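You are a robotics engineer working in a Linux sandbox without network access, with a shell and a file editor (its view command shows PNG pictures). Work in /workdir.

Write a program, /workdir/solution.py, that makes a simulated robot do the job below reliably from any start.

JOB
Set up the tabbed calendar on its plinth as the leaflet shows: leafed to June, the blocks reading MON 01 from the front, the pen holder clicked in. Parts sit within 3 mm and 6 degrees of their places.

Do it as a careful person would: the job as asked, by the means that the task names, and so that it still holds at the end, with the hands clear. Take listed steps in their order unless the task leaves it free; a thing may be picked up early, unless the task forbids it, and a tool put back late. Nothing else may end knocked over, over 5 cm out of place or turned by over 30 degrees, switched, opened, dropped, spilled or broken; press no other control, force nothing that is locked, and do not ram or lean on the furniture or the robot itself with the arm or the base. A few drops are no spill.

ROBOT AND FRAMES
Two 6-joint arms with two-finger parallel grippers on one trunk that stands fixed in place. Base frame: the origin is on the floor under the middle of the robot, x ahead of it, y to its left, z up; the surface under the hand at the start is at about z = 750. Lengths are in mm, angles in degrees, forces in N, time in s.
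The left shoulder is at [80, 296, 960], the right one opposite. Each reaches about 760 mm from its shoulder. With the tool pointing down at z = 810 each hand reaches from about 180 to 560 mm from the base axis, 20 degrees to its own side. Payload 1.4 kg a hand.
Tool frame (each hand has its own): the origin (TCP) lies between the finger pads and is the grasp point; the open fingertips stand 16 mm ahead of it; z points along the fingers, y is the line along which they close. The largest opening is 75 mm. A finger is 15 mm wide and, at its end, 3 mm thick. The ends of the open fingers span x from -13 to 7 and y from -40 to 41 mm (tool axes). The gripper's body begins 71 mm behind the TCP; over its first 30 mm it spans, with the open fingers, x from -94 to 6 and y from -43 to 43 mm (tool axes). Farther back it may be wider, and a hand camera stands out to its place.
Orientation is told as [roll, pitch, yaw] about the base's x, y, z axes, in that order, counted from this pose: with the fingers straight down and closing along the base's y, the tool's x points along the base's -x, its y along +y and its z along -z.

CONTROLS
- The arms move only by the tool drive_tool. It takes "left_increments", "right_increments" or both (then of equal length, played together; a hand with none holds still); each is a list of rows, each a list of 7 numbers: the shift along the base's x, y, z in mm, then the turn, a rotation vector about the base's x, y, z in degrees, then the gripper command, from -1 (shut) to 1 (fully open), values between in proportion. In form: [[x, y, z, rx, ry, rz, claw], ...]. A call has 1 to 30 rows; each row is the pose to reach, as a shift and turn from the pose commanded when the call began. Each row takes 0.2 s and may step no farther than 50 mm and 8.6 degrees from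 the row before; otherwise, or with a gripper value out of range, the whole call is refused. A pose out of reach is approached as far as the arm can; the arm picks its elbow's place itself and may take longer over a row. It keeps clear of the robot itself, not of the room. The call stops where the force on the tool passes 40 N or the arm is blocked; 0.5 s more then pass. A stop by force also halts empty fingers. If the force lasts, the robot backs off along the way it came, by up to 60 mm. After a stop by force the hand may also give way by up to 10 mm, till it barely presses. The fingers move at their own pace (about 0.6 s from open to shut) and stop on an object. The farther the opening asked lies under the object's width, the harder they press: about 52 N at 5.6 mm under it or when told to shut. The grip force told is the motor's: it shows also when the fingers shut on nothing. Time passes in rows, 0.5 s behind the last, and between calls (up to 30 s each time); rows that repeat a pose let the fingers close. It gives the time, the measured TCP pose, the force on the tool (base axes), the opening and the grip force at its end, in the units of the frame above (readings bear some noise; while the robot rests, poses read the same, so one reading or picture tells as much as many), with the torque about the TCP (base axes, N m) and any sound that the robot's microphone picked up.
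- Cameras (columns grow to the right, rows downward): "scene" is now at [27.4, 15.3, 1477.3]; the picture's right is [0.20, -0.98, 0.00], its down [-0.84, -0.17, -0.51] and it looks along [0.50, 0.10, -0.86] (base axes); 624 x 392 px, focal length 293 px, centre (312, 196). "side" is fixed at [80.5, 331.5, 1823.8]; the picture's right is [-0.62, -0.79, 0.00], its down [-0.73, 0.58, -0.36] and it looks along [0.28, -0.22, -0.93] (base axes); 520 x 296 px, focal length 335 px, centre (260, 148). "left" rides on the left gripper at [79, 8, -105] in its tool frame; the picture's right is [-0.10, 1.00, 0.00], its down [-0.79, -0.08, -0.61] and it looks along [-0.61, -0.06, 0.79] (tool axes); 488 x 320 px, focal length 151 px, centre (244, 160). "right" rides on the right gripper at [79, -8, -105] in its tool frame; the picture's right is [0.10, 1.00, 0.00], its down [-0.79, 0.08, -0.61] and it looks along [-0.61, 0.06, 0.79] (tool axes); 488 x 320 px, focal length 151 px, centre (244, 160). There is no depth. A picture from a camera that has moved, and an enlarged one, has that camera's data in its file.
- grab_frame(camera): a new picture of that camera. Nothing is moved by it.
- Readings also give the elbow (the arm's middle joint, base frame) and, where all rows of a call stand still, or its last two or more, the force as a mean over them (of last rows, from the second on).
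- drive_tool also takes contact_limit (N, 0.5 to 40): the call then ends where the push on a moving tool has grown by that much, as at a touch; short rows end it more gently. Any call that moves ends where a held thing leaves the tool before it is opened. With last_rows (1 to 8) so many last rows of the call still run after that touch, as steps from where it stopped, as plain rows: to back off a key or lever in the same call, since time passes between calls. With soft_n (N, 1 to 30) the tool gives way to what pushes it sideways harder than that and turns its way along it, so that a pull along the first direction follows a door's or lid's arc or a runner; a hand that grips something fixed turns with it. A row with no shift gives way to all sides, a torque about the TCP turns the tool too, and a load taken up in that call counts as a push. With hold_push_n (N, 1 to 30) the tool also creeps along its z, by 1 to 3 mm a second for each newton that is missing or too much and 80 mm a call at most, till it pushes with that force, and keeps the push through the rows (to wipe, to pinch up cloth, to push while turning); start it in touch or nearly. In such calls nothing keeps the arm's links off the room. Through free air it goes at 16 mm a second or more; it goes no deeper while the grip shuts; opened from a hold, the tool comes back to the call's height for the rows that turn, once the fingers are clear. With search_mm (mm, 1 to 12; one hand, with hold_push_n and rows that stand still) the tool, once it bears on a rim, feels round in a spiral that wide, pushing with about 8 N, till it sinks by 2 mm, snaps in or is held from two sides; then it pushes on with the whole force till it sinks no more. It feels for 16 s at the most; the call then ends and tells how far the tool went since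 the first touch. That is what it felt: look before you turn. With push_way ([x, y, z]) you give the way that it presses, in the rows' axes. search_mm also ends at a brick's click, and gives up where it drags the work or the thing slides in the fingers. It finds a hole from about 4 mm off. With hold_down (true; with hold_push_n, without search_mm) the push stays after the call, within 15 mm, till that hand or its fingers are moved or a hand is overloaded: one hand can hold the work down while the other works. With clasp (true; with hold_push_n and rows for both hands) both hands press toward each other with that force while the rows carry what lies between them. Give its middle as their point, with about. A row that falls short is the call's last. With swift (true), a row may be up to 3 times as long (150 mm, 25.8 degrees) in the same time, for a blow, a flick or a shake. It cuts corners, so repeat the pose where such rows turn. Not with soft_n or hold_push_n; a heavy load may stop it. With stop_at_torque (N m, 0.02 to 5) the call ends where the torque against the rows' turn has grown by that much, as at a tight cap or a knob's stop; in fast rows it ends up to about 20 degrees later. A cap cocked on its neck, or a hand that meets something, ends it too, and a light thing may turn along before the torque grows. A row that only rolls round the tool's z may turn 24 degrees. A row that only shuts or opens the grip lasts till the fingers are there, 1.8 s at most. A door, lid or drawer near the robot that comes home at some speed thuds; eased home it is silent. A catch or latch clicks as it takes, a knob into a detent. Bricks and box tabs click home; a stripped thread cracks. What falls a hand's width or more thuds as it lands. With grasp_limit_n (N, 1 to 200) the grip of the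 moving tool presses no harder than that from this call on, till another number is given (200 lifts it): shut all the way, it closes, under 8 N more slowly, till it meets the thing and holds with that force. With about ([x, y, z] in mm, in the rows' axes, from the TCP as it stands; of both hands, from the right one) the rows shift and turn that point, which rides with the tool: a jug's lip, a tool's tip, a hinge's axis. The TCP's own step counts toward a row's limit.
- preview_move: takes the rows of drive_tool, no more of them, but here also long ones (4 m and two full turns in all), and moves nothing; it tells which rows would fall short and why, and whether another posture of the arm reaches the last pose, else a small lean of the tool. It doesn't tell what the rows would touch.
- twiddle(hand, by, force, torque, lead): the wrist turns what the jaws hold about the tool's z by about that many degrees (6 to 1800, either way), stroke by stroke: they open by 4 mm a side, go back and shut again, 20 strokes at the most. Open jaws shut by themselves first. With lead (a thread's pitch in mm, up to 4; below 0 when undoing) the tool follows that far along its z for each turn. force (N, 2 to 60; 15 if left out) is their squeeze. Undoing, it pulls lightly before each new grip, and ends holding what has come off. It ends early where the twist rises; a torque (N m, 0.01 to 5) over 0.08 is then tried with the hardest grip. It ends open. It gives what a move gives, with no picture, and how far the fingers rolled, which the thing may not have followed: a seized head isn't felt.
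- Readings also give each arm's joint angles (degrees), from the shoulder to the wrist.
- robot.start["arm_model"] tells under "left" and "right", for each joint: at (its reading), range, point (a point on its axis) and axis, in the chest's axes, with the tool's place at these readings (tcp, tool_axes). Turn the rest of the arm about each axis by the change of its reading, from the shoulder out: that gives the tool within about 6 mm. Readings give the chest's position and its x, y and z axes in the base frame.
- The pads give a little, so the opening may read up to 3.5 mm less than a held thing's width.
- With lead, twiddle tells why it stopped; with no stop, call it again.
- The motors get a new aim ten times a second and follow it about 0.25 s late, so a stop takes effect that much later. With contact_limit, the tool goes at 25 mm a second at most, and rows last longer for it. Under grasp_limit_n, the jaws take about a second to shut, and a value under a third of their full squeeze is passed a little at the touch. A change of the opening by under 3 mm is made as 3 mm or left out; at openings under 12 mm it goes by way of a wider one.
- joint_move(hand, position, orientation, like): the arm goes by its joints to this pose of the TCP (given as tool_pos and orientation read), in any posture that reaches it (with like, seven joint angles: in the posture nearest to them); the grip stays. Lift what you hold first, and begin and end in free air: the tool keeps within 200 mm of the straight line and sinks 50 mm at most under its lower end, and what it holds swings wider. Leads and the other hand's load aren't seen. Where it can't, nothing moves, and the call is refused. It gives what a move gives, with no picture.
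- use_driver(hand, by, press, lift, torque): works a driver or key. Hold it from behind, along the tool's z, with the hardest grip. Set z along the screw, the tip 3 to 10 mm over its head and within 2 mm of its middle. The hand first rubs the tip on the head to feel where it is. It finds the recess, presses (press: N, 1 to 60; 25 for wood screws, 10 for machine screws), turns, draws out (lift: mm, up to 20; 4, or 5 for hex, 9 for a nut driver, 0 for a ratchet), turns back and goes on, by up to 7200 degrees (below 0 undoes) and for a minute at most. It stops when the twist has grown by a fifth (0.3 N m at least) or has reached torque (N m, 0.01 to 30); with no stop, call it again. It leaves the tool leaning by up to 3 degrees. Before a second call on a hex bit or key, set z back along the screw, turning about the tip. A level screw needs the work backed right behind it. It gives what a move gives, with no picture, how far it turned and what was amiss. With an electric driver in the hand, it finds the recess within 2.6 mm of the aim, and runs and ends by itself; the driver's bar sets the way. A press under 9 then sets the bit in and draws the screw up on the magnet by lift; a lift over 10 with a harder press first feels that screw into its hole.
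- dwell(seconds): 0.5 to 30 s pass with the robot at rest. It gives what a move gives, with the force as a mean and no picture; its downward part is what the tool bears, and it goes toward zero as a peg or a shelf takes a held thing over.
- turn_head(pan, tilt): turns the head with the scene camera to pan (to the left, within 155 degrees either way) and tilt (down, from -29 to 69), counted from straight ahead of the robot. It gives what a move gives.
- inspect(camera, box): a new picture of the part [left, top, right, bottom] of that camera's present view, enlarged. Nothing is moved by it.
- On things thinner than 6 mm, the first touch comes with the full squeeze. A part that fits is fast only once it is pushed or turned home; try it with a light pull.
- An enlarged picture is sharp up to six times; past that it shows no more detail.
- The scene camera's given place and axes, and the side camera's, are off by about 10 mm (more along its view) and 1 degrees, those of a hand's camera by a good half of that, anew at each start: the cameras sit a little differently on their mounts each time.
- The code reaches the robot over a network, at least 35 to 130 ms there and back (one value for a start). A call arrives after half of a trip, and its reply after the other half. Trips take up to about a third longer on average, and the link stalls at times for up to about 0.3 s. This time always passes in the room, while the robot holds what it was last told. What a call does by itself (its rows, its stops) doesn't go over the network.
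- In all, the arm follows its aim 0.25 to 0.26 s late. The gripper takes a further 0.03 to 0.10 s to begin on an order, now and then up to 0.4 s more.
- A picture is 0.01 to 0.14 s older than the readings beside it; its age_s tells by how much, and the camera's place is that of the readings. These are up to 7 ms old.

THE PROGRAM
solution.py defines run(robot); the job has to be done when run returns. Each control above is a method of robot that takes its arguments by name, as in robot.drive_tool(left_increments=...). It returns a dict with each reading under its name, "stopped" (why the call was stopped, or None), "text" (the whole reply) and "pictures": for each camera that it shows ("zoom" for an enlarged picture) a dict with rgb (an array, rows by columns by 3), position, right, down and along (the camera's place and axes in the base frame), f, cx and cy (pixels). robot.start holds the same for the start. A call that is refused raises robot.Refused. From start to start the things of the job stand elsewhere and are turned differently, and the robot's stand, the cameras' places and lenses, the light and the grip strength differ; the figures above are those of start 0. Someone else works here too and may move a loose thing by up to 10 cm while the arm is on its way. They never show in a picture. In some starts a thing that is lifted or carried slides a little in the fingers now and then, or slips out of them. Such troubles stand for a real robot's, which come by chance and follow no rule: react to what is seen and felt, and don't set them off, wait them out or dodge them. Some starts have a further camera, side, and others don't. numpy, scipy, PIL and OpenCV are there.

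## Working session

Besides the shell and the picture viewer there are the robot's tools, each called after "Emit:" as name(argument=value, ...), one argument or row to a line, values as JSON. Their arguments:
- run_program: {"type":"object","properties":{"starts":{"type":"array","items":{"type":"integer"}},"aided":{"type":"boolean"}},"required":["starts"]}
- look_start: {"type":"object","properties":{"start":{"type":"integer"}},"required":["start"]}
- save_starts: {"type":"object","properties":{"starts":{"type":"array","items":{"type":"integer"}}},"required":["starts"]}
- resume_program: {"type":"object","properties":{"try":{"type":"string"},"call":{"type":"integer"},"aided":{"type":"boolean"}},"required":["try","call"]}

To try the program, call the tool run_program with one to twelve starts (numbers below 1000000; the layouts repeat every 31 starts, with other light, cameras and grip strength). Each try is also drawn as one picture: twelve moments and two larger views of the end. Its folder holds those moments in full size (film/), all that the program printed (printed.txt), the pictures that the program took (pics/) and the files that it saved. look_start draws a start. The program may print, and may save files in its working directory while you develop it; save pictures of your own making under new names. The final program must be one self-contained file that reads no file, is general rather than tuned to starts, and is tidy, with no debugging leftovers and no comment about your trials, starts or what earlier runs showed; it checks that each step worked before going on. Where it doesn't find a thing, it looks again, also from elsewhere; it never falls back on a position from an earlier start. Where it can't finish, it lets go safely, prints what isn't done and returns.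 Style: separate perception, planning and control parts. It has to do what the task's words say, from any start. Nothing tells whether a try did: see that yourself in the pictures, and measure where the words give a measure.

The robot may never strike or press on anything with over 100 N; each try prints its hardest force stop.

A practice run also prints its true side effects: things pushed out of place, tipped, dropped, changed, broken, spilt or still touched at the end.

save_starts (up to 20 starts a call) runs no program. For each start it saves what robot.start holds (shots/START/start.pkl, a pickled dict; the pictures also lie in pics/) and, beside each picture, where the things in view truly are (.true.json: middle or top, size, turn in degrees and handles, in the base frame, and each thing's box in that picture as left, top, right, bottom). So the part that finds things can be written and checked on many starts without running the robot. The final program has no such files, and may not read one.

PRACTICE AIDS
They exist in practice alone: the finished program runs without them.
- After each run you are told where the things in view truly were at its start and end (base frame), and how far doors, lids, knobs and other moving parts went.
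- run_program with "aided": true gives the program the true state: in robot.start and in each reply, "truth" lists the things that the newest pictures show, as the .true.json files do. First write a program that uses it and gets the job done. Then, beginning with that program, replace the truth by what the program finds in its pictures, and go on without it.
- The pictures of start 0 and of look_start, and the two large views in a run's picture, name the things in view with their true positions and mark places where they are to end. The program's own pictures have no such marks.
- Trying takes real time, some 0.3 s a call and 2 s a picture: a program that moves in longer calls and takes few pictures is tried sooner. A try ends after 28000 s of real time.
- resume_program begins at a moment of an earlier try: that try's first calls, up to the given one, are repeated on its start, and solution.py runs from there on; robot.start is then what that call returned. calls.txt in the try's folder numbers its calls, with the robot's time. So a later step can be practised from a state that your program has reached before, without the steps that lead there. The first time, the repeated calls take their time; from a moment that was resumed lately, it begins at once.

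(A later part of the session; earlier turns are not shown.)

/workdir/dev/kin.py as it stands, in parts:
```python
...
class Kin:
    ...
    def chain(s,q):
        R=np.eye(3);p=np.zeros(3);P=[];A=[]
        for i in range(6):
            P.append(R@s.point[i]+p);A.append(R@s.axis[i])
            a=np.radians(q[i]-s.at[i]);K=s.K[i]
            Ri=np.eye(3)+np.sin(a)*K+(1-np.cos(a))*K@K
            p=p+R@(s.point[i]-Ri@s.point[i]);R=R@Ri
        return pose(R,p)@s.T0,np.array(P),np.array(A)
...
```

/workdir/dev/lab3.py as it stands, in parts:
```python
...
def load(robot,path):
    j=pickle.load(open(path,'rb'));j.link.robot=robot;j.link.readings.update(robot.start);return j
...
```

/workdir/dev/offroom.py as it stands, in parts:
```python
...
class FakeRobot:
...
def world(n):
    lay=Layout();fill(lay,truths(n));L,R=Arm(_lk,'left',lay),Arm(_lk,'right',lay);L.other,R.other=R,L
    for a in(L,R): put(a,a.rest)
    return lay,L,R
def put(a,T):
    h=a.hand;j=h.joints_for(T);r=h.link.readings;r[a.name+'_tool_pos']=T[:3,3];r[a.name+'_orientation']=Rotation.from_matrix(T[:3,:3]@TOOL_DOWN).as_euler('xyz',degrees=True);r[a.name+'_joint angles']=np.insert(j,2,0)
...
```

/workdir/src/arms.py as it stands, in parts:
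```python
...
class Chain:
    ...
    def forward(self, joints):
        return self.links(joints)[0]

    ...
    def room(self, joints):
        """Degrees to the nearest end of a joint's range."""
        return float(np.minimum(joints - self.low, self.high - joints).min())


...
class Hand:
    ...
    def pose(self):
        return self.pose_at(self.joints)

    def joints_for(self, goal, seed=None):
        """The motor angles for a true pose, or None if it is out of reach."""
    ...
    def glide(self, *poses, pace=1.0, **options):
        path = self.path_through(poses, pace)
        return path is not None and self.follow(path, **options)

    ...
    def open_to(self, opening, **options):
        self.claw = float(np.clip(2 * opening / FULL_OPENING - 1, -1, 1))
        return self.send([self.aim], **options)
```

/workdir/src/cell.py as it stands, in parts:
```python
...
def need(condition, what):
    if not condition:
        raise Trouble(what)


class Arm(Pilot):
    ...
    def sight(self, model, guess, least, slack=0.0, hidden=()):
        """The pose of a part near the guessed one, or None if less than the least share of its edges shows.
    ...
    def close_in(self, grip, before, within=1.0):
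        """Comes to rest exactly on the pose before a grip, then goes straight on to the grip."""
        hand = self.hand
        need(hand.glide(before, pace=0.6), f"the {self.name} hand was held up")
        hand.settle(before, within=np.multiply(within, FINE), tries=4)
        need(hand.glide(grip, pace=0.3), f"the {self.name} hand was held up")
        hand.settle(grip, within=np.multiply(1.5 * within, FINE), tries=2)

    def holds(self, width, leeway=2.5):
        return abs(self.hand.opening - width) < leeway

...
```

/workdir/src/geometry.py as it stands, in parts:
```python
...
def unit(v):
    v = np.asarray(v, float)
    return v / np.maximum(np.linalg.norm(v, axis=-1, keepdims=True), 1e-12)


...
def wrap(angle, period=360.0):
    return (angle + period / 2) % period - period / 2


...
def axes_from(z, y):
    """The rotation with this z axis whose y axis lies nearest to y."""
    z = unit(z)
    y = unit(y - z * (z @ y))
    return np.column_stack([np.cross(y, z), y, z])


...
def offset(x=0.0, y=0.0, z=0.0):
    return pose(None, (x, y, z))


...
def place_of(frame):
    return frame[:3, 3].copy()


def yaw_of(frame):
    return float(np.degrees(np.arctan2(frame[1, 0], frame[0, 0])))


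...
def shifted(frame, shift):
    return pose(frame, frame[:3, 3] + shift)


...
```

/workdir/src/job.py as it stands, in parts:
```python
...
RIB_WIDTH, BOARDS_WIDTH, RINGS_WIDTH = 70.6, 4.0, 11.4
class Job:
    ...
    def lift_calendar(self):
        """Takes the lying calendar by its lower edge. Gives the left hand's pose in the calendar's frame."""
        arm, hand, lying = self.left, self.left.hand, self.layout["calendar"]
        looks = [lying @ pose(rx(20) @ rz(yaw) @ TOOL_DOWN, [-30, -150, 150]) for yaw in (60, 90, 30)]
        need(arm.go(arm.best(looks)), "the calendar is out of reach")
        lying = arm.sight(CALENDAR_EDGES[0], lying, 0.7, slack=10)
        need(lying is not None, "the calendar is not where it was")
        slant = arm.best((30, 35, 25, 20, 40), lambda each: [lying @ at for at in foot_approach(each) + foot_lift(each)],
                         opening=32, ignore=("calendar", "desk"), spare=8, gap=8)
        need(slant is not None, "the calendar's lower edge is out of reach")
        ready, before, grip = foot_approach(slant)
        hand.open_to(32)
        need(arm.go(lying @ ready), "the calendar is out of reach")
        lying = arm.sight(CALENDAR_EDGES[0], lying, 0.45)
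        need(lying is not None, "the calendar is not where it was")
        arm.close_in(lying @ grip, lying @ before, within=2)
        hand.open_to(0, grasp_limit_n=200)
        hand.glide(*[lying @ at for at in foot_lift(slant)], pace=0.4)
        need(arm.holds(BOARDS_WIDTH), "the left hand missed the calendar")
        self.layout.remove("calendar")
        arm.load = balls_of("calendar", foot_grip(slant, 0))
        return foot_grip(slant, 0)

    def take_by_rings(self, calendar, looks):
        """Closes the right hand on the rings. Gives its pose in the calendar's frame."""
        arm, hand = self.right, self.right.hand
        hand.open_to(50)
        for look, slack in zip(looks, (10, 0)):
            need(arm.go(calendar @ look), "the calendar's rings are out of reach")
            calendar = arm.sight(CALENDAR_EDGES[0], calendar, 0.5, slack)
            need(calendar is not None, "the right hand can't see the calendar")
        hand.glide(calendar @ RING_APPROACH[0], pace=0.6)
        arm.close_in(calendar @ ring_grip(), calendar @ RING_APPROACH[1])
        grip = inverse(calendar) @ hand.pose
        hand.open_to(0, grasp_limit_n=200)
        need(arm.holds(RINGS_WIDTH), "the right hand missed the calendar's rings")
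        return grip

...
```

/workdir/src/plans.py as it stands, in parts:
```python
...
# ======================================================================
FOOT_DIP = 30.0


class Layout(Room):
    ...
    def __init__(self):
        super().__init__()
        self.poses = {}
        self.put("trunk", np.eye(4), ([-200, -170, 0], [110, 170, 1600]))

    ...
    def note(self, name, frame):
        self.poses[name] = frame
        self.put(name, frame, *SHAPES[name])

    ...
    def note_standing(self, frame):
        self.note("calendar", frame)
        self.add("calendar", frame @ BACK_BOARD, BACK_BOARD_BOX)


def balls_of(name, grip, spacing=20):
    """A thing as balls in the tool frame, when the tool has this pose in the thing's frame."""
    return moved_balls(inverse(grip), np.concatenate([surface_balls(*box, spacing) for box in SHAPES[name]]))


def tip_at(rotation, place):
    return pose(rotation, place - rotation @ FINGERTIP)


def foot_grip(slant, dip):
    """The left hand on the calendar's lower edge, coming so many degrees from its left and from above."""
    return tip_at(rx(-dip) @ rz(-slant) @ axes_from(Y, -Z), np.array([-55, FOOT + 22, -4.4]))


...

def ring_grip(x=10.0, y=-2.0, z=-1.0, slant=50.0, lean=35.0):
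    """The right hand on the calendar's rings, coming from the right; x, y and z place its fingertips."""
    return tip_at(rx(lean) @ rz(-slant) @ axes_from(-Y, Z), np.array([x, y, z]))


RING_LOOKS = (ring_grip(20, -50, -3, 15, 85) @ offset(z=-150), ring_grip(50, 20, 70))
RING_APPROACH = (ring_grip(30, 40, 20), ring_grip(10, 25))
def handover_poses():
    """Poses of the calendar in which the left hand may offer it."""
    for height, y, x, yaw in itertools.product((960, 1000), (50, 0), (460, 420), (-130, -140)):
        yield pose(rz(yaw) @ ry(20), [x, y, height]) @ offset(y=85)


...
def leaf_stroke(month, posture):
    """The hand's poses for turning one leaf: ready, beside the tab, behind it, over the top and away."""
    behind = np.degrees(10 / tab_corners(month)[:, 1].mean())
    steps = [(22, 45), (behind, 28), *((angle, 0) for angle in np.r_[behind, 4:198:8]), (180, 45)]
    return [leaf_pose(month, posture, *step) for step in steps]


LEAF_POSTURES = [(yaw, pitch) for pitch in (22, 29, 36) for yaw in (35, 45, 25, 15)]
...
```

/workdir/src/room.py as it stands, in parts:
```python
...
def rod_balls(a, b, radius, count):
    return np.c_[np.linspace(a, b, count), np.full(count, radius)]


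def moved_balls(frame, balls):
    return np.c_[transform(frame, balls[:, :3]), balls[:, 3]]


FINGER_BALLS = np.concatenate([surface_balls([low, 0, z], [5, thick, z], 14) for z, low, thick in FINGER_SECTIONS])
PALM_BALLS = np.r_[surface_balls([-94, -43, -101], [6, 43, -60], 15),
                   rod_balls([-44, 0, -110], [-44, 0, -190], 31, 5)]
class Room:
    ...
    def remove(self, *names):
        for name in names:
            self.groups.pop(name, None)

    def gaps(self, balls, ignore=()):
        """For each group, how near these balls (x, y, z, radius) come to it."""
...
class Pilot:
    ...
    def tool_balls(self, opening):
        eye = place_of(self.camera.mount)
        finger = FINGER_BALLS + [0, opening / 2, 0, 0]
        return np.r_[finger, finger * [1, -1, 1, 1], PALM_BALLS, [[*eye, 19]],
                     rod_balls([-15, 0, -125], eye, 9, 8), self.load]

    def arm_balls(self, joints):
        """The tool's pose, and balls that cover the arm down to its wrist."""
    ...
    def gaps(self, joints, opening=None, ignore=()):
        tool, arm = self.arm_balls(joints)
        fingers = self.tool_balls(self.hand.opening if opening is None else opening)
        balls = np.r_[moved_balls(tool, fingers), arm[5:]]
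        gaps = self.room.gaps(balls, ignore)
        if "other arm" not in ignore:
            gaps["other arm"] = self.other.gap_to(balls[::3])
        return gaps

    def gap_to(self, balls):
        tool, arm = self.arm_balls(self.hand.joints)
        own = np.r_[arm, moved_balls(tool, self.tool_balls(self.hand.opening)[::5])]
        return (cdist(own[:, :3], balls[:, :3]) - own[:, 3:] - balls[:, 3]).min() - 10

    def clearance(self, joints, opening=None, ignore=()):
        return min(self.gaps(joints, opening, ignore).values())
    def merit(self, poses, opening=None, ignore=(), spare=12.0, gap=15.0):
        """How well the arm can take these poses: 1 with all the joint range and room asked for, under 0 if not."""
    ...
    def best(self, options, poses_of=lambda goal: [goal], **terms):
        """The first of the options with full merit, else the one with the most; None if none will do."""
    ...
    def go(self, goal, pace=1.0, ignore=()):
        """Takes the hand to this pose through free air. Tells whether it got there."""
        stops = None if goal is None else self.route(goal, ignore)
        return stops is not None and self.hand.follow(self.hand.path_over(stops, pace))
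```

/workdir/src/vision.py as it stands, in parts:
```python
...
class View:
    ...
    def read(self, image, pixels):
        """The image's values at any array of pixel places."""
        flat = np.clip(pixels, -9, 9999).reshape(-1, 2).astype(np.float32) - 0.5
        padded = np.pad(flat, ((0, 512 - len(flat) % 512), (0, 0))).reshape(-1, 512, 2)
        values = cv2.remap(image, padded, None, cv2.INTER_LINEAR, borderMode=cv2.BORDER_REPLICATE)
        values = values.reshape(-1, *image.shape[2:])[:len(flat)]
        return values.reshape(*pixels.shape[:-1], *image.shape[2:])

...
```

```bash
cd /workdir && cat > /tmp/t.py <<'E'
from offroom import *
import re,collections
out=pickle.load(open('runs/026_start0/probe.pkl','rb'))
c=collections.Counter(re.sub(r'[-\d.]+','#',re.search(r'\(row \d+: ([^;]*)',o[3]).group(1)) if 'short' in o[3] else o[3][:30] for o in out);print(c)
lay,L,R=world(0)
good=[];bad=[]
for nm,j0,q,t in out:
    a=L if nm=='left' else R
    first=int(re.search(r'\(row (\d+)',t).group(1)) if 'short' in t else 13
    for k in range(4,min(first+1,13)):
        qq=j0+(q-j0)*k/12
        if k<first: good.append((a,qq))
        elif 'body' in t: bad.append((a,qq))
print(len(good),len(bad))
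def parts(a,q):
    tool,arm=a.arm_balls(q);tb=moved_balls(tool,a.tool_balls(75));m=[1,a.side,1,1]
    return dict(finger=tb[:2*len(FINGER_BALLS)]*m,palm=tb[2*len(FINGER_BALLS):-9]*m,cam=tb[-9:]*m,fore=arm[7:12]*m,wrist=arm[12:]*m,upper=arm[:5]*m)
G=[parts(*g) for g in good];B=[parts(*b) for b in bad]
pickle.dump((G,B,[q for _,q in good],[q for _,q in bad]),open('/tmp/gb.pkl','wb'))
for b,(a,q) in list(zip(B,bad))[:40]:
    f=lambda k:b[k][np.argmin(np.hypot(b[k][:,0]-60,b[k][:,1]-300)-b[k][:,3])][:3].astype(int)
    print(a.name[0],q,'fin',f('finger'),'cam',b['cam'][0,:3].astype(int),'palm',f('palm'),'wr',f('wrist'))
E
./py /tmp/t.py; ./show 26 2 1.0
```

```text
Counter({'every row is in reach': 447, "the arm would meet the robot's body": 203, 'joint # at its end (# is at the shoulder)': 10})
5289 203
l [-15.6  39.7 136.4  76.2  41.9  38.4] fin [142 271 885] cam [ 252  256 1000] palm [151 288 852] wr [247 352 900]
l [ 57.7  22.8 112.4  84.1  64.7 -65.8] fin [ 88 158 914] cam [227 181 959] palm [137 140 968] wr [ 215   54 1014]
l [ 43.2  42.8 128.4  79.7 138.   35.6] fin [158 273 857] cam [139 229 966] palm [164 251 872] wr [225 145 896]
l [  4.  -16.6 170.4  22.9  16.   60. ] fin [103 186 899] cam [  91  209 1022] palm [170 295 946] wr [ 166  292 1019]
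l [ 42.4  18.5 144.3  58.7 136.8 -66.8] fin [155 292 887] cam [279 270 997] palm [150 264 862] wr [196 176 938]
l [-63.9 -12.9 147.8  40.2  89.6 -65.2] fin [ 95 415 888] cam [ 20 480 946] palm [ 92 427 942] wr [ 138  459 1086]
l [-51.6   7.1 131.5  73.4  72.3 -48.4] fin [141 329 899] cam [ 69 431 979] palm [147 371 961] wr [ 197  472 1014]
l [-43.5  43.5 136.3  48.3  32.7 -31.5] fin [176 330 779] cam [120 338 869] palm [179 337 798] wr [211 442 857]
l [ 37.7  38.9 129.9  74.7 126.4 -58.3] fin [157 266 885] cam [305 268 962] palm [154 241 857] wr [238 162 903]
l [ 30.5  34.5 118.4  75.3 100.1 -26.5] fin [157 262 862] cam [243 275 983] palm [196 222 913] wr [300 158 937]
l [  8.   21.6 139.1  46.4  61.8  66.3] fin [178 263 839] cam [209 151 951] palm [195 251 851] wr [278 269 927]
l [ 17.6  18.8 142.7  62.3 123.2 -42.4] fin [138 309 888] cam [211 366 999] palm [157 315 902] wr [239 243 942]
l [-31.9  34.4 117.7  74.2  84.9 -20.8] fin [173 331 857] cam [169 422 973] palm [217 360 911] wr [300 449 937]
l [ 21.   26.6 130.4  71.8  48.8 -67.8] fin [125 196 912] cam [183 303 892] palm [154 212 923] wr [277 216 945]
l [ 39.9  17.3 148.4  36.3 126.3 -60.9] fin [161 259 824] cam [253 303 955] palm [178 254 839] wr [205 178 920]
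l [ 38.1  16.2 163.3   8.8 136.4 -99.7] fin [165 319 818] cam [280 289 934] palm [137 262 828] wr [174 210 895]
l [  7.8  30.3 153.4  13.8 135.4   3. ] fin [157 327 761] cam [110 339 865] palm [163 320 790] wr [233 276 868]
l [ 34.2  27.6 162.9   7.6 157.1 -18.8] fin [149 351 812] cam [128 345 925] palm [138 308 845] wr [170 225 871]
l [-37.5  39.9 134.2  67.4  49.2  35.5] fin [149 327 846] cam [237 322 979] palm [159 349 817] wr [226 427 889]
l [ -6.5   6.7 143.5  64.1  65.6 -71.4] fin [102 260 860] cam [147 393 908] palm [134 295 918] wr [241 320 978]
l [-16.9  50.4 116.6  70.3  99.5 -17.4] fin [143 331 813] cam [203 400 930] palm [206 335 855] wr [322 379 862]
l [-65.2  -0.6 149.   63.5  74.6  61.6] fin [ 95 332 901] cam [202 327 991] palm [110 345 921] wr [126 442 983]
l [-57.4   2.9 144.2  42.4 117.1  58.9] fin [ 83 417 881] cam [175 366 888] palm [102 422 885] wr [170 472 977]
l [ 27.   10.3 157.6  61.8 138.9 -81.1] fin [101 359 924] cam [254 344 986] palm [ 94 308 910] wr [167 245 944]
l [ -0.6  16.4 137.4  63.3  58.7 -51.1] fin [136 228 879] cam [151 355 918] palm [162 256 922] wr [272 302 960]
l [ 42.    9.8 145.6  76.5 123.9 -22.5] fin [104 308 957] cam [ 172  307 1050] palm [122 300 964] wr [181 191 976]
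l [ 48.4  22.7 138.8  -4.   54.5  60.3] fin [165  61 810] cam [115  57 904] palm [254 101 939] wr [230 108 990]
l [-26.5  50.1 121.2  77.9  64.2  49.9] fin [167 287 857] cam [289 294 943] palm [173 371 826] wr [283 411 869]
l [-19.8  36.  124.7  53.5 117.3 -22. ] fin [156 404 794] cam [186 427 938] palm [201 382 849] wr [315 392 900]
l [ 18.7 -17.2 140.4  62.   58.    4.7] fin [157 250 930] cam [  92  252 1013] palm [160 249 960] wr [ 224  244 1054]
l [ 30.3  38.8 119.9  62.8  65.8  23.1] fin [135 188 814] cam [172 161 950] palm [189 195 866] wr [302 158 903]
l [ 27.6  23.1 128.7  52.5  57.   65.1] fin [189 187 864] cam [188  92 978] palm [201 172 878] wr [292 178 947]
l [-54.9  32.6 124.7  80.7  49.6  31.2] fin [173 370 933] cam [ 233  400 1027] palm [190 379 948] wr [203 503 939]
l [-27.2  36.3 156.7 -14.7 157.9 -95. ] fin [121 449 788] cam [188 483 936] palm [161 400 777] wr [219 382 920]
l [ 66.8  38.8 109.5  74.7 116.6 -34.2] fin [191 186 857] cam [238 127 985] palm [176 132 907] wr [184  10 934]
l [-30.1 -17.1 164.4   8.1 114.6 -45.1] fin [153 403 838] cam [ 82 440 920] palm [192 365 990] wr [ 168  362 1038]
l [-39.   32.8 112.3  79.6  80.1 -18.6] fin [197 346 879] cam [170 435 993] palm [224 395 929] wr [293 489 962]
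l [  3.8  30.5 143.7  33.9  52.7  82.6] fin [158 242 814] cam [244 153 916] palm [174 272 797] wr [263 286 884]
l [ 82.2  66.4  85.3 -48.7 116.8 -62. ] fin [ 206 -267  766] cam [ 255 -174  811] palm [ 115 -179  866] wr [ 118 -126  878]
l [ 82.2 -20.5 157.9 -36.3  92.9 100.8] fin [114  -8 969] cam [ -20    6 1054] palm [  84  114 1057] wr [  78  163 1067]
678_scene.png 680_scene.png 682_left.png 683_right.png
```

View /tmp/a.png

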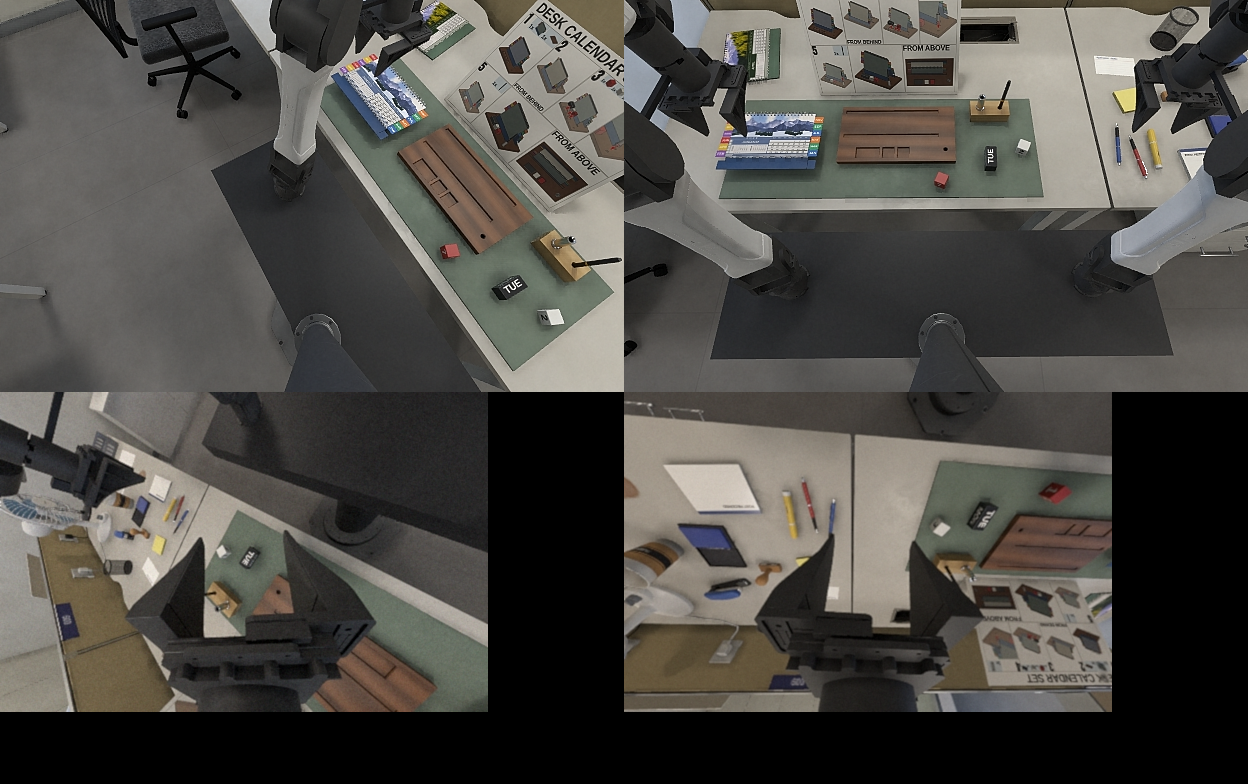

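```bash
cd /workdir && cat > /tmp/t.py <<'E'
from offroom import *
G,B,qg,qb=pickle.load(open('/tmp/gb.pkl','rb'))
st=FakeRobot(0).start
import json
from PIL import Image
d=json.load(open('runs/026_start0/pics/680_scene.json'));print(d)
hand=lambda p:np.r_[p['finger'],p['palm'],p['cam'],p['wrist'],p['fore']]
def box(b,low,high):
    c=np.add(low,high)/2;h=np.subtract(high,low)/2;e=np.abs(b[:,:3]-c)-h
    return (np.sqrt((np.maximum(e,0)**2).sum(1))+np.minimum(e.max(1),0)-b[:,3]).min()
Gh=[hand(p) for p in G];Bh=[hand(p) for p in B]
keep=[i for i,g in enumerate(Gh) if (g[:,0]-g[:,3]).min()<230];print(len(keep))
from scipy.optimize import minimize
def dist(p,b,up):
    return min(box(b,[-200,-p[1],p[3]],[p[0],p[1],p[2]]),box(b,[60-p[4],300-p[4],800],[60+p[4],300+p[4],p[5]]),box(b,[-100,-p[6],800],[p[6],p[6],1600]))
def f(p):
    g=np.array([dist(p,Gh[i],0) for i in keep[::2]]);b=np.array([dist(p,x,0) for x in Bh]);return g,b
def cost(p):
    g,b=f(p);return np.log1p(np.exp(-g/3)).sum()+np.minimum(np.log1p(np.exp(b/3)),6).sum()
r=minimize(cost,[170,430,850,790,55,1000,50],method='Powell',options=dict(maxfev=500,xtol=1e-2));print(r.x);g,b=f(r.x);print(np.sort(g)[:30]);print(np.sort(b)[-50:])
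for i in np.argsort(b)[-14:]: 
    up=B[i]['upper'];h=Bh[i][:-5];print(round(b[i]),qb[i],'to upper',round((cdist(up[:,:3],h[:,:3])-up[:,3:]-h[:,3]).min()),'cam-fore',round((cdist(B[i]['fore'][:,:3],B[i]['cam'][:1,:3])-44-19).min()))
E
time ./py /tmp/t.py
```

```text
{'position': [15.5, 0.1, 1466.2], 'right': [0.001, -1.0, 0.0], 'down': [-0.9317, -0.001, -0.3633], 'along': [0.3633, 0.0004, -0.9317], 'f': 293.1, 'cx': 312.0, 'cy': 196.0, 'age_s': 0.039}
5018
[ 168.1  433.1  858.1  790.9   53.3 1002.8    5.8]
[-15.2 -13.5 -13.4 -11.1  -9.5  -7.8  -6.4  -5.6  -5.3  -4.7  -4.4  -3.3  -3.2  -2.1  -2.   -1.6  -1.4  -0.9  -0.9  -0.9  -0.1   0.7   0.9   1.    1.2   1.2   1.3   1.3   2.    2.2]
[-5.  -4.9 -4.7 -4.6 -4.6 -4.5 -4.1 -4.  -3.7 -3.7 -3.7 -3.  -2.9 -2.9 -2.8 -2.8 -2.7 -2.5 -2.5 -2.3 -2.1 -2.  -1.6 -1.5 -1.5 -1.3 -1.3 -1.  -1.  -0.9 -0.9 -0.6 -0.6  0.2  0.3  0.5  0.9  1.1  1.4
  1.5  3.4  3.7  3.9  4.8  5.1  5.9  6.5  6.6  8.9 14. ]
1 [ 65.4  39.5  99.9  26.6  85.5 -64.6] to upper 171 cam-fore 122
1 [ 74.8  56.1  91.4 -38.1 136.9  57.4] to upper 151 cam-fore 139
1 [-54.7  27.8 117.7  67.4 106.9  62. ] to upper 110 cam-fore 128
1 [-62.2  28.9 132.7  48.8  47.3  31.5] to upper 74 cam-fore 84
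3 [-46.   -4.7 145.7  74.8  54.6  56.9] to upper 5 cam-fore 71
4 [  8.2 -14.9 139.1  53.5  74.4  -9.3] to upper -3 cam-fore 112
4 [ 58.   -3.4 149.   51.7 130.2 -30. ] to upper 34 cam-fore 85
5 [-34.5  29.8 134.2  66.1  38.  -21. ] to upper 5 cam-fore 109
5 [-45.7  -4.1 133.8  83.4  69.  -63.3] to upper 2 cam-fore 121
6 [-32.    9.4 142.6  79.9  48.8  16.6] to upper 5 cam-fore 50
7 [-62.5 -12.5 155.6  51.3  48.   40. ] to upper 16 cam-fore 79
7 [-20.   25.8 150.4   8.5 156.  -77.6] to upper 93 cam-fore 46
9 [-43.1 -14.4 144.6  81.1  43.3  62.4] to upper 12 cam-fore 61
14 [  7.1 -11.3 137.1  78.2 117.8  14.3] to upper -28 cam-fore 73
real	1m27.503s
user	1m27.410s
sys	0m0.107s
```

```bash
cd /workdir && python3 - <<'E'
s=open('/workdir/src/plans.py').read()
s=s.replace('''self.put("trunk", np.eye(4), ([-200, -170, 0], [110, 170, 1600]))''','''self.put("robot", np.eye(4), ([-200, -433, 791], [168, 433, 858]), ([-100, -50, 0], [50, 50, 1600]),
                 ([7, 247, 850], [113, 353, 1003]), ([7, -353, 850], [113, -247, 1003]))''')
open('/workdir/src/plans.py','w').write(s)
s=open('/workdir/src/room.py').read()
s=s.replace('''        gaps = self.room.gaps(balls, ignore)
        if "other arm" not in ignore:
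            gaps["other arm"] = self.other.gap_to(balls[::3])
        return gaps

    def gap_to(self, balls):
        tool, arm = self.arm_balls(self.hand.joints)
        own = np.r_[arm, moved_balls(tool, self.tool_balls(self.hand.opening)[::5])]
        return (cdist(own[:, :3], balls[:, :3]) - own[:, 3:] - balls[:, 3]).min() - 10
''','''        gaps = self.room.gaps(balls, ignore)
        gaps["upper arm"] = gap_between(arm[:5], balls[:len(fingers)]) - 8
        if "other arm" not in ignore:
            gaps["other arm"] = gap_between(self.other.balls(), balls[::-3]) - 10
        return gaps

    def balls(self):
        """A rough cover of the whole arm as it stands."""
        tool, arm = self.arm_balls(self.hand.joints)
        return np.r_[arm, moved_balls(tool, self.tool_balls(self.hand.opening)[::-4])]
''')
s=s.replace('''FINGER_BALLS = np''','''def gap_between(some, others):
    return (cdist(some[:, :3], others[:, :3]) - some[:, 3:] - others[:, 3]).min()


FINGER_BALLS = np''')
s=s.replace('''        return np.r_[finger, finger * [1, -1, 1, 1], PALM_BALLS, [[*eye, 19]],
                     rod_balls([-15, 0, -125], eye, 9, 8), self.load]''','''        return np.r_[self.load, finger, finger * [1, -1, 1, 1], PALM_BALLS,
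                     rod_balls([-15, 0, -125], eye, 9, 8), [[*eye, 19]] * 3]''')
open('/workdir/src/room.py','w').write(s)
E
cat > /tmp/t.py <<'E'
from offroom import *
def fg(slant,dip,phi,x=-55): return tip_at(rz(-phi)@rx(-dip)@rz(phi-slant)@axes_from(Y,-Z),np.array([x,FOOT+22,-4.4]))
W=[world(n) for n in (0,1,2,5,8,12,13,14,16,19)]
print([w[0]['calendar'][:2,3].astype(int).tolist() for w in W])
for slant,dip,phi,x in[(30,30,0,-55),(40,28,0,-55),(40,30,15,-55),(50,30,25,-55),(50,30,25,-85),(60,30,35,-85),(70,30,45,-85),(50,36,20,-55),(60,38,30,-70),(40,40,0,-55),(30,45,0,-55),(-40,30,-15,55),(-55,30,-30,55)]:
    out=[]
    for lay,L,R in W:
        C=lay['calendar'];g=fg(slant,dip,phi,x);back=-g[:3,2]*[1,1,0]
        ps=[C@shifted(g,d) for d in([0,0,-4],42*unit(back)+[0,0,-4],[0,0,60])]
        js=[L.hand.joints_for(p) for p in ps]
        if any(j is None for j in js): out.append('   --   ');continue
        gs=[L.gaps(j,32,('calendar','other arm')) for j in js]
        out.append(f"{min(L.hand.chain.room(j) for j in js):3.0f}/{min(min(g['robot'],g['upper arm']) for g in gs):4.0f}");desk=gs[0]['desk']
    print(f'{slant:3d} {dip} {phi:3d} {x:3d} desk{desk:3.0f}',*out)
E
time ./py /tmp/t.py
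```

```text
[[519, 453], [507, 386], [507, 247], [512, 432], [504, 256], [458, 337], [464, 250], [563, 454], [464, 400], [564, 250]]
 30 30   0 -55 desk  5  24/  76  24/  92  17/   6  24/ 133  18/   9  24/  29  13/ -16  24/ 152  25/  79  26/  40
 40 28   0 -55 desk -6   9/  94  21/ 114  19/  40  15/ 117  19/  44  22/  51  19/  12  13/ 138  18/  95  20/  73
 40 30  15 -55 desk 10  18/  92  26/ 117  25/  43  23/ 126  25/  46  27/  53  24/  15  22/ 146  26/  98  26/  88
 50 30  25 -55 desk 10    --     19/ 111  25/  77   5/ 107  25/  74  26/  74  25/  34    --     13/  93  25/ 132
 50 30  25 -85 desk 10    --     10/ 108  25/  79    --     25/  79  18/  92  26/  40    --      5/  89  25/ 136
 60 30  35 -85 desk 10    --       --     27/ 106    --     27/ 107   7/  79  29/  68    --       --     26/ 138
 70 30  45 -85 desk 10    --       --     19/ 102    --     17/  98    --     19/  92    --       --     16/ 119
 50 36  20 -55 desk  9   0/ 103  20/ 138  29/  79   7/ 128  29/  76  27/  75  29/  36    --     15/ 112  29/ 136
 60 38  30 -70 desk 10    --      3/ 119  32/ 106    --     32/ 105  14/  99  33/  65    --      0/ 105  31/ 151
 40 40   0 -55 desk -2  13/ 106  29/ 117  28/  55  19/ 152  28/  58  31/  53  28/  18  15/ 152  23/  95  28/ 105
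 30 45   0 -55 desk 16  36/  93  36/  99  25/  35  36/ 138  26/  36  36/  36  19/   5  36/ 151  37/  83  34/  86
-40 30 -15  55 desk 14    --       --       --       --       --       --       --      5/  21    --       --   
-55 30 -30  55 desk 14    --       --       --       --       --       --       --       --       --       --   
real	0m1.381s
user	0m1.448s
sys	0m0.065s
```

```bash
cd /workdir && cat > /tmp/t.py <<'E'
from offroom import *
lay,L,R=world(12)
for q in([-70.4,39.2,130.3,39.8,32.8,-15.4],[-58.7,31.6,142.1,11.4,29.1,10.]):
    q=np.array(q);g=L.gaps(q,32);print({k:round(v) for k,v in g.items() if k in('robot','upper arm')},L.hand.chain.forward(q)[:3,3])
    tool,arm=L.arm_balls(q);b=np.r_[moved_balls(tool,L.tool_balls(32)),arm[5:]]
    d=[lay.gaps(x[None])['robot'] for x in b];i=np.argmin(d);print(b[i],i,len(b))
E
./py /tmp/t.py; grep -n "calibrate\|lift_cal" runs/025_start15/log.txt | cut -c1-120
```

```text
{'robot': -9, 'upper arm': 67} [242.4 414.  803.6]
[128.9 402.2 867.7  19. ] 319 336
{'robot': -10, 'upper arm': 74} [285.5 383.8 804. ]
[171.7 366.  866.2  19. ] 319 336
3: [9] calibrate 0.78 213 [ 9.2 -5.1  3.4  0.5 -2.1  1.1] sp [0.2 0.1 0.2]
4: [10] calibrate 0.71 174 [ 1.1  1.1  2.2 -0.3 -0.3  0.2] sp [0.2 0.1 0.2]
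5: [11] calibrate 0.91 218 [ 0.4 -0.8  3.3  0.1 -0.3 -0.2] sp [0.1 0.1 0.2]
6: [12] calibrate 0.9 238 [ 1.3  0.7  0.8 -0.4  0.1  0.1] sp [0.1 0.1 0.2]
7: [13] calibrate 0.67 159 [ 0.9  2.3 -1.1  0.2  0.   0.4] sp [0.2 0.2 0.2]
9: [15] calibrate 0.94 166 [-0.4  3.6  0.9 -0.7  0.6 -3.6] sp [0.1 0.3 0.2]
10: [16] calibrate 0.61 124 [-1.2 -3.5 -1.7  0.2  0.8 -0.1] sp [0.1 0.1 0.1]
11: [17] calibrate 0.63 147 [ 0.1  0.4 -0.5  0.   0.4  0.1] sp [0.2 0.4 0.1]
12: [18] calibrate 0.72 148 [-1.4 -1.8 -0.6  0.5  0.6  0.1] sp [0.1 0.2 0.1]
13: [19] calibrate 0.96 164 [ 1.2 -0.3  1.4  0.1  0.1  0. ] sp [0.1 0.2 0.3]
14: [20] calibrate 0.66 165 [ 3.3 -5.1  0.3  0.2  0.1 -0.5] sp [0.2 0.2 0.2]
15: [21] calibrate 0.89 228 [ 1.1 -1.6  1.   0.3  0.3  0.3] sp [0.1 0.1 0.1]
16:saved calibrated clock 52.5 call 37
17: [22] lift_calendar 0.96 114 [-0.5  1.8 -1.9  0.3  0.8 -0.2] sp [0.2 0.2 0.2]
18: [23] lift_calendar 0.83 89 [-5.4  1.9 -6.8 -0.7  1.2 -0.2] sp [0.7 0.4 0.3]
25:    self.set_in_grooves(self.hand_over(self.lift_calendar()))
27:  File "/workdir/src/job.py", line 77, in lift_calendar
```

```bash
cd /workdir && python3 - <<'E'
s=open('/workdir/src/plans.py').read()
a=s.index('def foot_grip');b=s.index('def ring_grip')
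s=s[:a]+'''def foot_grip(slant, dip=0.0):
    """The left hand on the calendar's lower edge, coming so many degrees from its left and from above."""
    return tip_at(rz(25 - slant) @ rx(-dip) @ rz(-25) @ axes_from(Y, -Z), np.array([-55, FOOT + 22, -4.4]))


def foot_approach(slant, dip):
    """From the front, till one finger is under the edge that overhangs the riser; then up."""
    ahead = rz(-slant) @ Y
    steps = ((-58, 55), (-46, -4), (0, -4), (15, 60), (15, 145))
    return [shifted(foot_grip(slant, dip), way * ahead + up * Z) for way, up in steps]


FOOT_POSTURES = [(slant, dip) for dip in (30, 37, 44) for slant in (40, 48, 32, 56, 64)]


'''+s[b:]
s=s.replace("FOOT_DIP = 30.0\n","")
open('/workdir/src/plans.py','w').write(s)
s=open('/workdir/src/job.py').read()
a=s.index('        slant = arm.best(');b=s.index('    def take_by_rings')
s=s[:a]+'''        posture = arm.best(FOOT_POSTURES, lambda each: [lying @ at for at in foot_approach(*each)],
                           opening=32, ignore=("calendar", "desk"), spare=8, gap=14)
        need(posture is not None, "the calendar's lower edge is out of reach")
        ready, before, grip, *lift = foot_approach(*posture)
        hand.open_to(32)
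        need(arm.go(lying @ ready), "the calendar is out of reach")
        lying = arm.sight(CALENDAR_EDGES[0], lying, 0.45)
        need(lying is not None, "the calendar is not where it was")
        arm.close_in(lying @ grip, lying @ before, within=2)
        hand.open_to(0, grasp_limit_n=200)
        hand.glide(*[lying @ at for at in lift], pace=0.4)
        need(arm.holds(BOARDS_WIDTH), "the left hand missed the calendar")
        self.layout.remove("calendar")
        arm.load = balls_of("calendar", foot_grip(posture[0]))
        return foot_grip(posture[0])

'''+s[b:]
open('/workdir/src/job.py','w').write(s)
E
cat > /tmp/t.py <<'E'
from offroom import *
for n in range(20):
    lay,L,R=world(n)
    P=lay['plinth']
    if abs(wrap(yaw_of(P)+90))>40: P=pose(rz(-90),place_of(P));lay.note('plinth',P)
    C=lay['calendar'];out=[n]
    f=lambda s:[C@g for g in foot_approach(*s)];kw=dict(opening=32,ignore=('calendar','desk'),spare=8,gap=14)
    s=L.best(FOOT_POSTURES,f,**kw);out+=[s,round(L.merit(f(s),**kw),1)]
    lay.remove('calendar')
    for i,H in enumerate(handover_poses()):
        m=(L.merit([H@foot_grip(s[0]),H@foot_grip(s[0])@offset(z=-70)],40,spare=8),R.merit([H@g for g in RING_LOOKS+RING_APPROACH+(ring_grip(),)],50,spare=8))
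        if min(m)>=1: break
    out+=['H',i,np.round(m,1)]
    C=P@STANDING
    lay.note_standing(C)
    for m in range(5):
        a=L if m%2 else R;f=lambda p:[C@g for g in leaf_stroke(m,p)]
        p=a.best(LEAF_POSTURES,f,opening=0,ignore=('calendar',),spare=8,gap=9);out+=[p,p and round(a.merit(f(p),0,('calendar',),8,9),1)]
    print(*out)
E
time ./py /tmp/t.py
```

```text
0 (32, 30) 0.7 H 15 [0.8 1. ] (45, 22) 1.0 (35, 29) 1.0 (45, 22) 1.0 (35, 22) 1.0 (45, 22) 1.0
1 (40, 30) 0.7 H 15 [0.7 1. ] (35, 29) 1.0 (35, 29) 1.0 (35, 22) 1.0 (35, 22) 1.0 (35, 22) 1.0
2 (40, 30) 0.7 H 15 [0.7 1. ] (45, 22) 1.0 (35, 29) 1.0 (45, 22) 1.0 (35, 22) 1.0 (45, 22) 1.0
3 (32, 30) 0.7 H 15 [0.8 1. ] (45, 22) 1.0 (35, 29) 1.0 (45, 22) 1.0 (35, 22) 1.0 (45, 22) 1.0
4 (32, 30) 0.7 H 15 [0.8 1. ] (45, 22) 1.0 (35, 29) 1.0 (45, 22) 1.0 (35, 22) 1.0 (45, 22) 1.0
5 (40, 30) 0.7 H 15 [0.7 1. ] (45, 22) 1.0 (35, 29) 1.0 (45, 22) 1.0 (35, 22) 1.0 (45, 22) 1.0
6 (40, 30) 0.7 H 15 [0.7 1. ] (45, 22) 1.0 (35, 29) 1.0 (45, 22) 1.0 (35, 22) 1.0 (45, 22) 1.0
7 (40, 30) 0.7 H 15 [0.7 1. ] (45, 22) 1.0 (35, 29) 1.0 (45, 22) 1.0 (35, 22) 1.0 (45, 22) 1.0
8 (32, 30) 0.7 H 15 [0.8 1. ] (45, 22) 1.0 (35, 29) 1.0 (45, 22) 1.0 (35, 22) 1.0 (45, 22) 1.0
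9 (40, 30) 0.7 H 15 [0.7 1. ] (45, 22) 1.0 (35, 29) 1.0 (45, 22) 1.0 (35, 22) 1.0 (45, 22) 1.0
10 (40, 30) 0.7 H 15 [0.7 1. ] (45, 22) 1.0 (35, 29) 1.0 (45, 22) 1.0 (35, 22) 1.0 (45, 22) 1.0
11 (40, 30) 0.7 H 15 [0.7 1. ] (45, 22) 1.0 (35, 29) 1.0 (45, 22) 1.0 (35, 22) 1.0 (45, 22) 1.0
12 (32, 30) 0.7 H 15 [0.8 1. ] (15, 22) 1.0 (35, 29) 1.0 (35, 22) 1.0 (35, 22) 1.0 (35, 22) 1.0
13 (48, 30) 0.7 H 15 [-9.  1.] (45, 22) 1.0 (35, 29) 1.0 (45, 22) 1.0 (35, 22) 1.0 (45, 22) 1.0
14 (40, 30) 0.7 H 15 [0.7 1. ] (45, 22) 1.0 (35, 29) 1.0 (45, 22) 1.0 (35, 22) 1.0 (45, 22) 1.0
15 (32, 30) 0.7 H 15 [0.8 1. ] None None (35, 22) 1.0 (15, 36) 0.2 (35, 22) 1.0 (25, 36) 0.6
16 (32, 30) 0.7 H 15 [0.8 1. ] (45, 36) 1.0 (35, 29) 1.0 (45, 22) 1.0 (35, 22) 1.0 (45, 29) 1.0
17 (32, 30) 0.7 H 15 [0.8 1. ] (45, 29) 1.0 (35, 29) 1.0 (45, 22) 1.0 (35, 22) 1.0 (45, 22) 1.0
18 (32, 30) 0.7 H 15 [0.8 1. ] (45, 22) 1.0 (35, 29) 1.0 (45, 22) 1.0 (35, 22) 1.0 (45, 22) 1.0
19 (32, 30) 0.7 H 15 [0.8 1. ] (45, 22) 1.0 (35, 29) 1.0 (45, 22) 1.0 (35, 22) 1.0 (45, 22) 1.0
real	0m27.192s
user	0m27.116s
sys	0m0.046s
```

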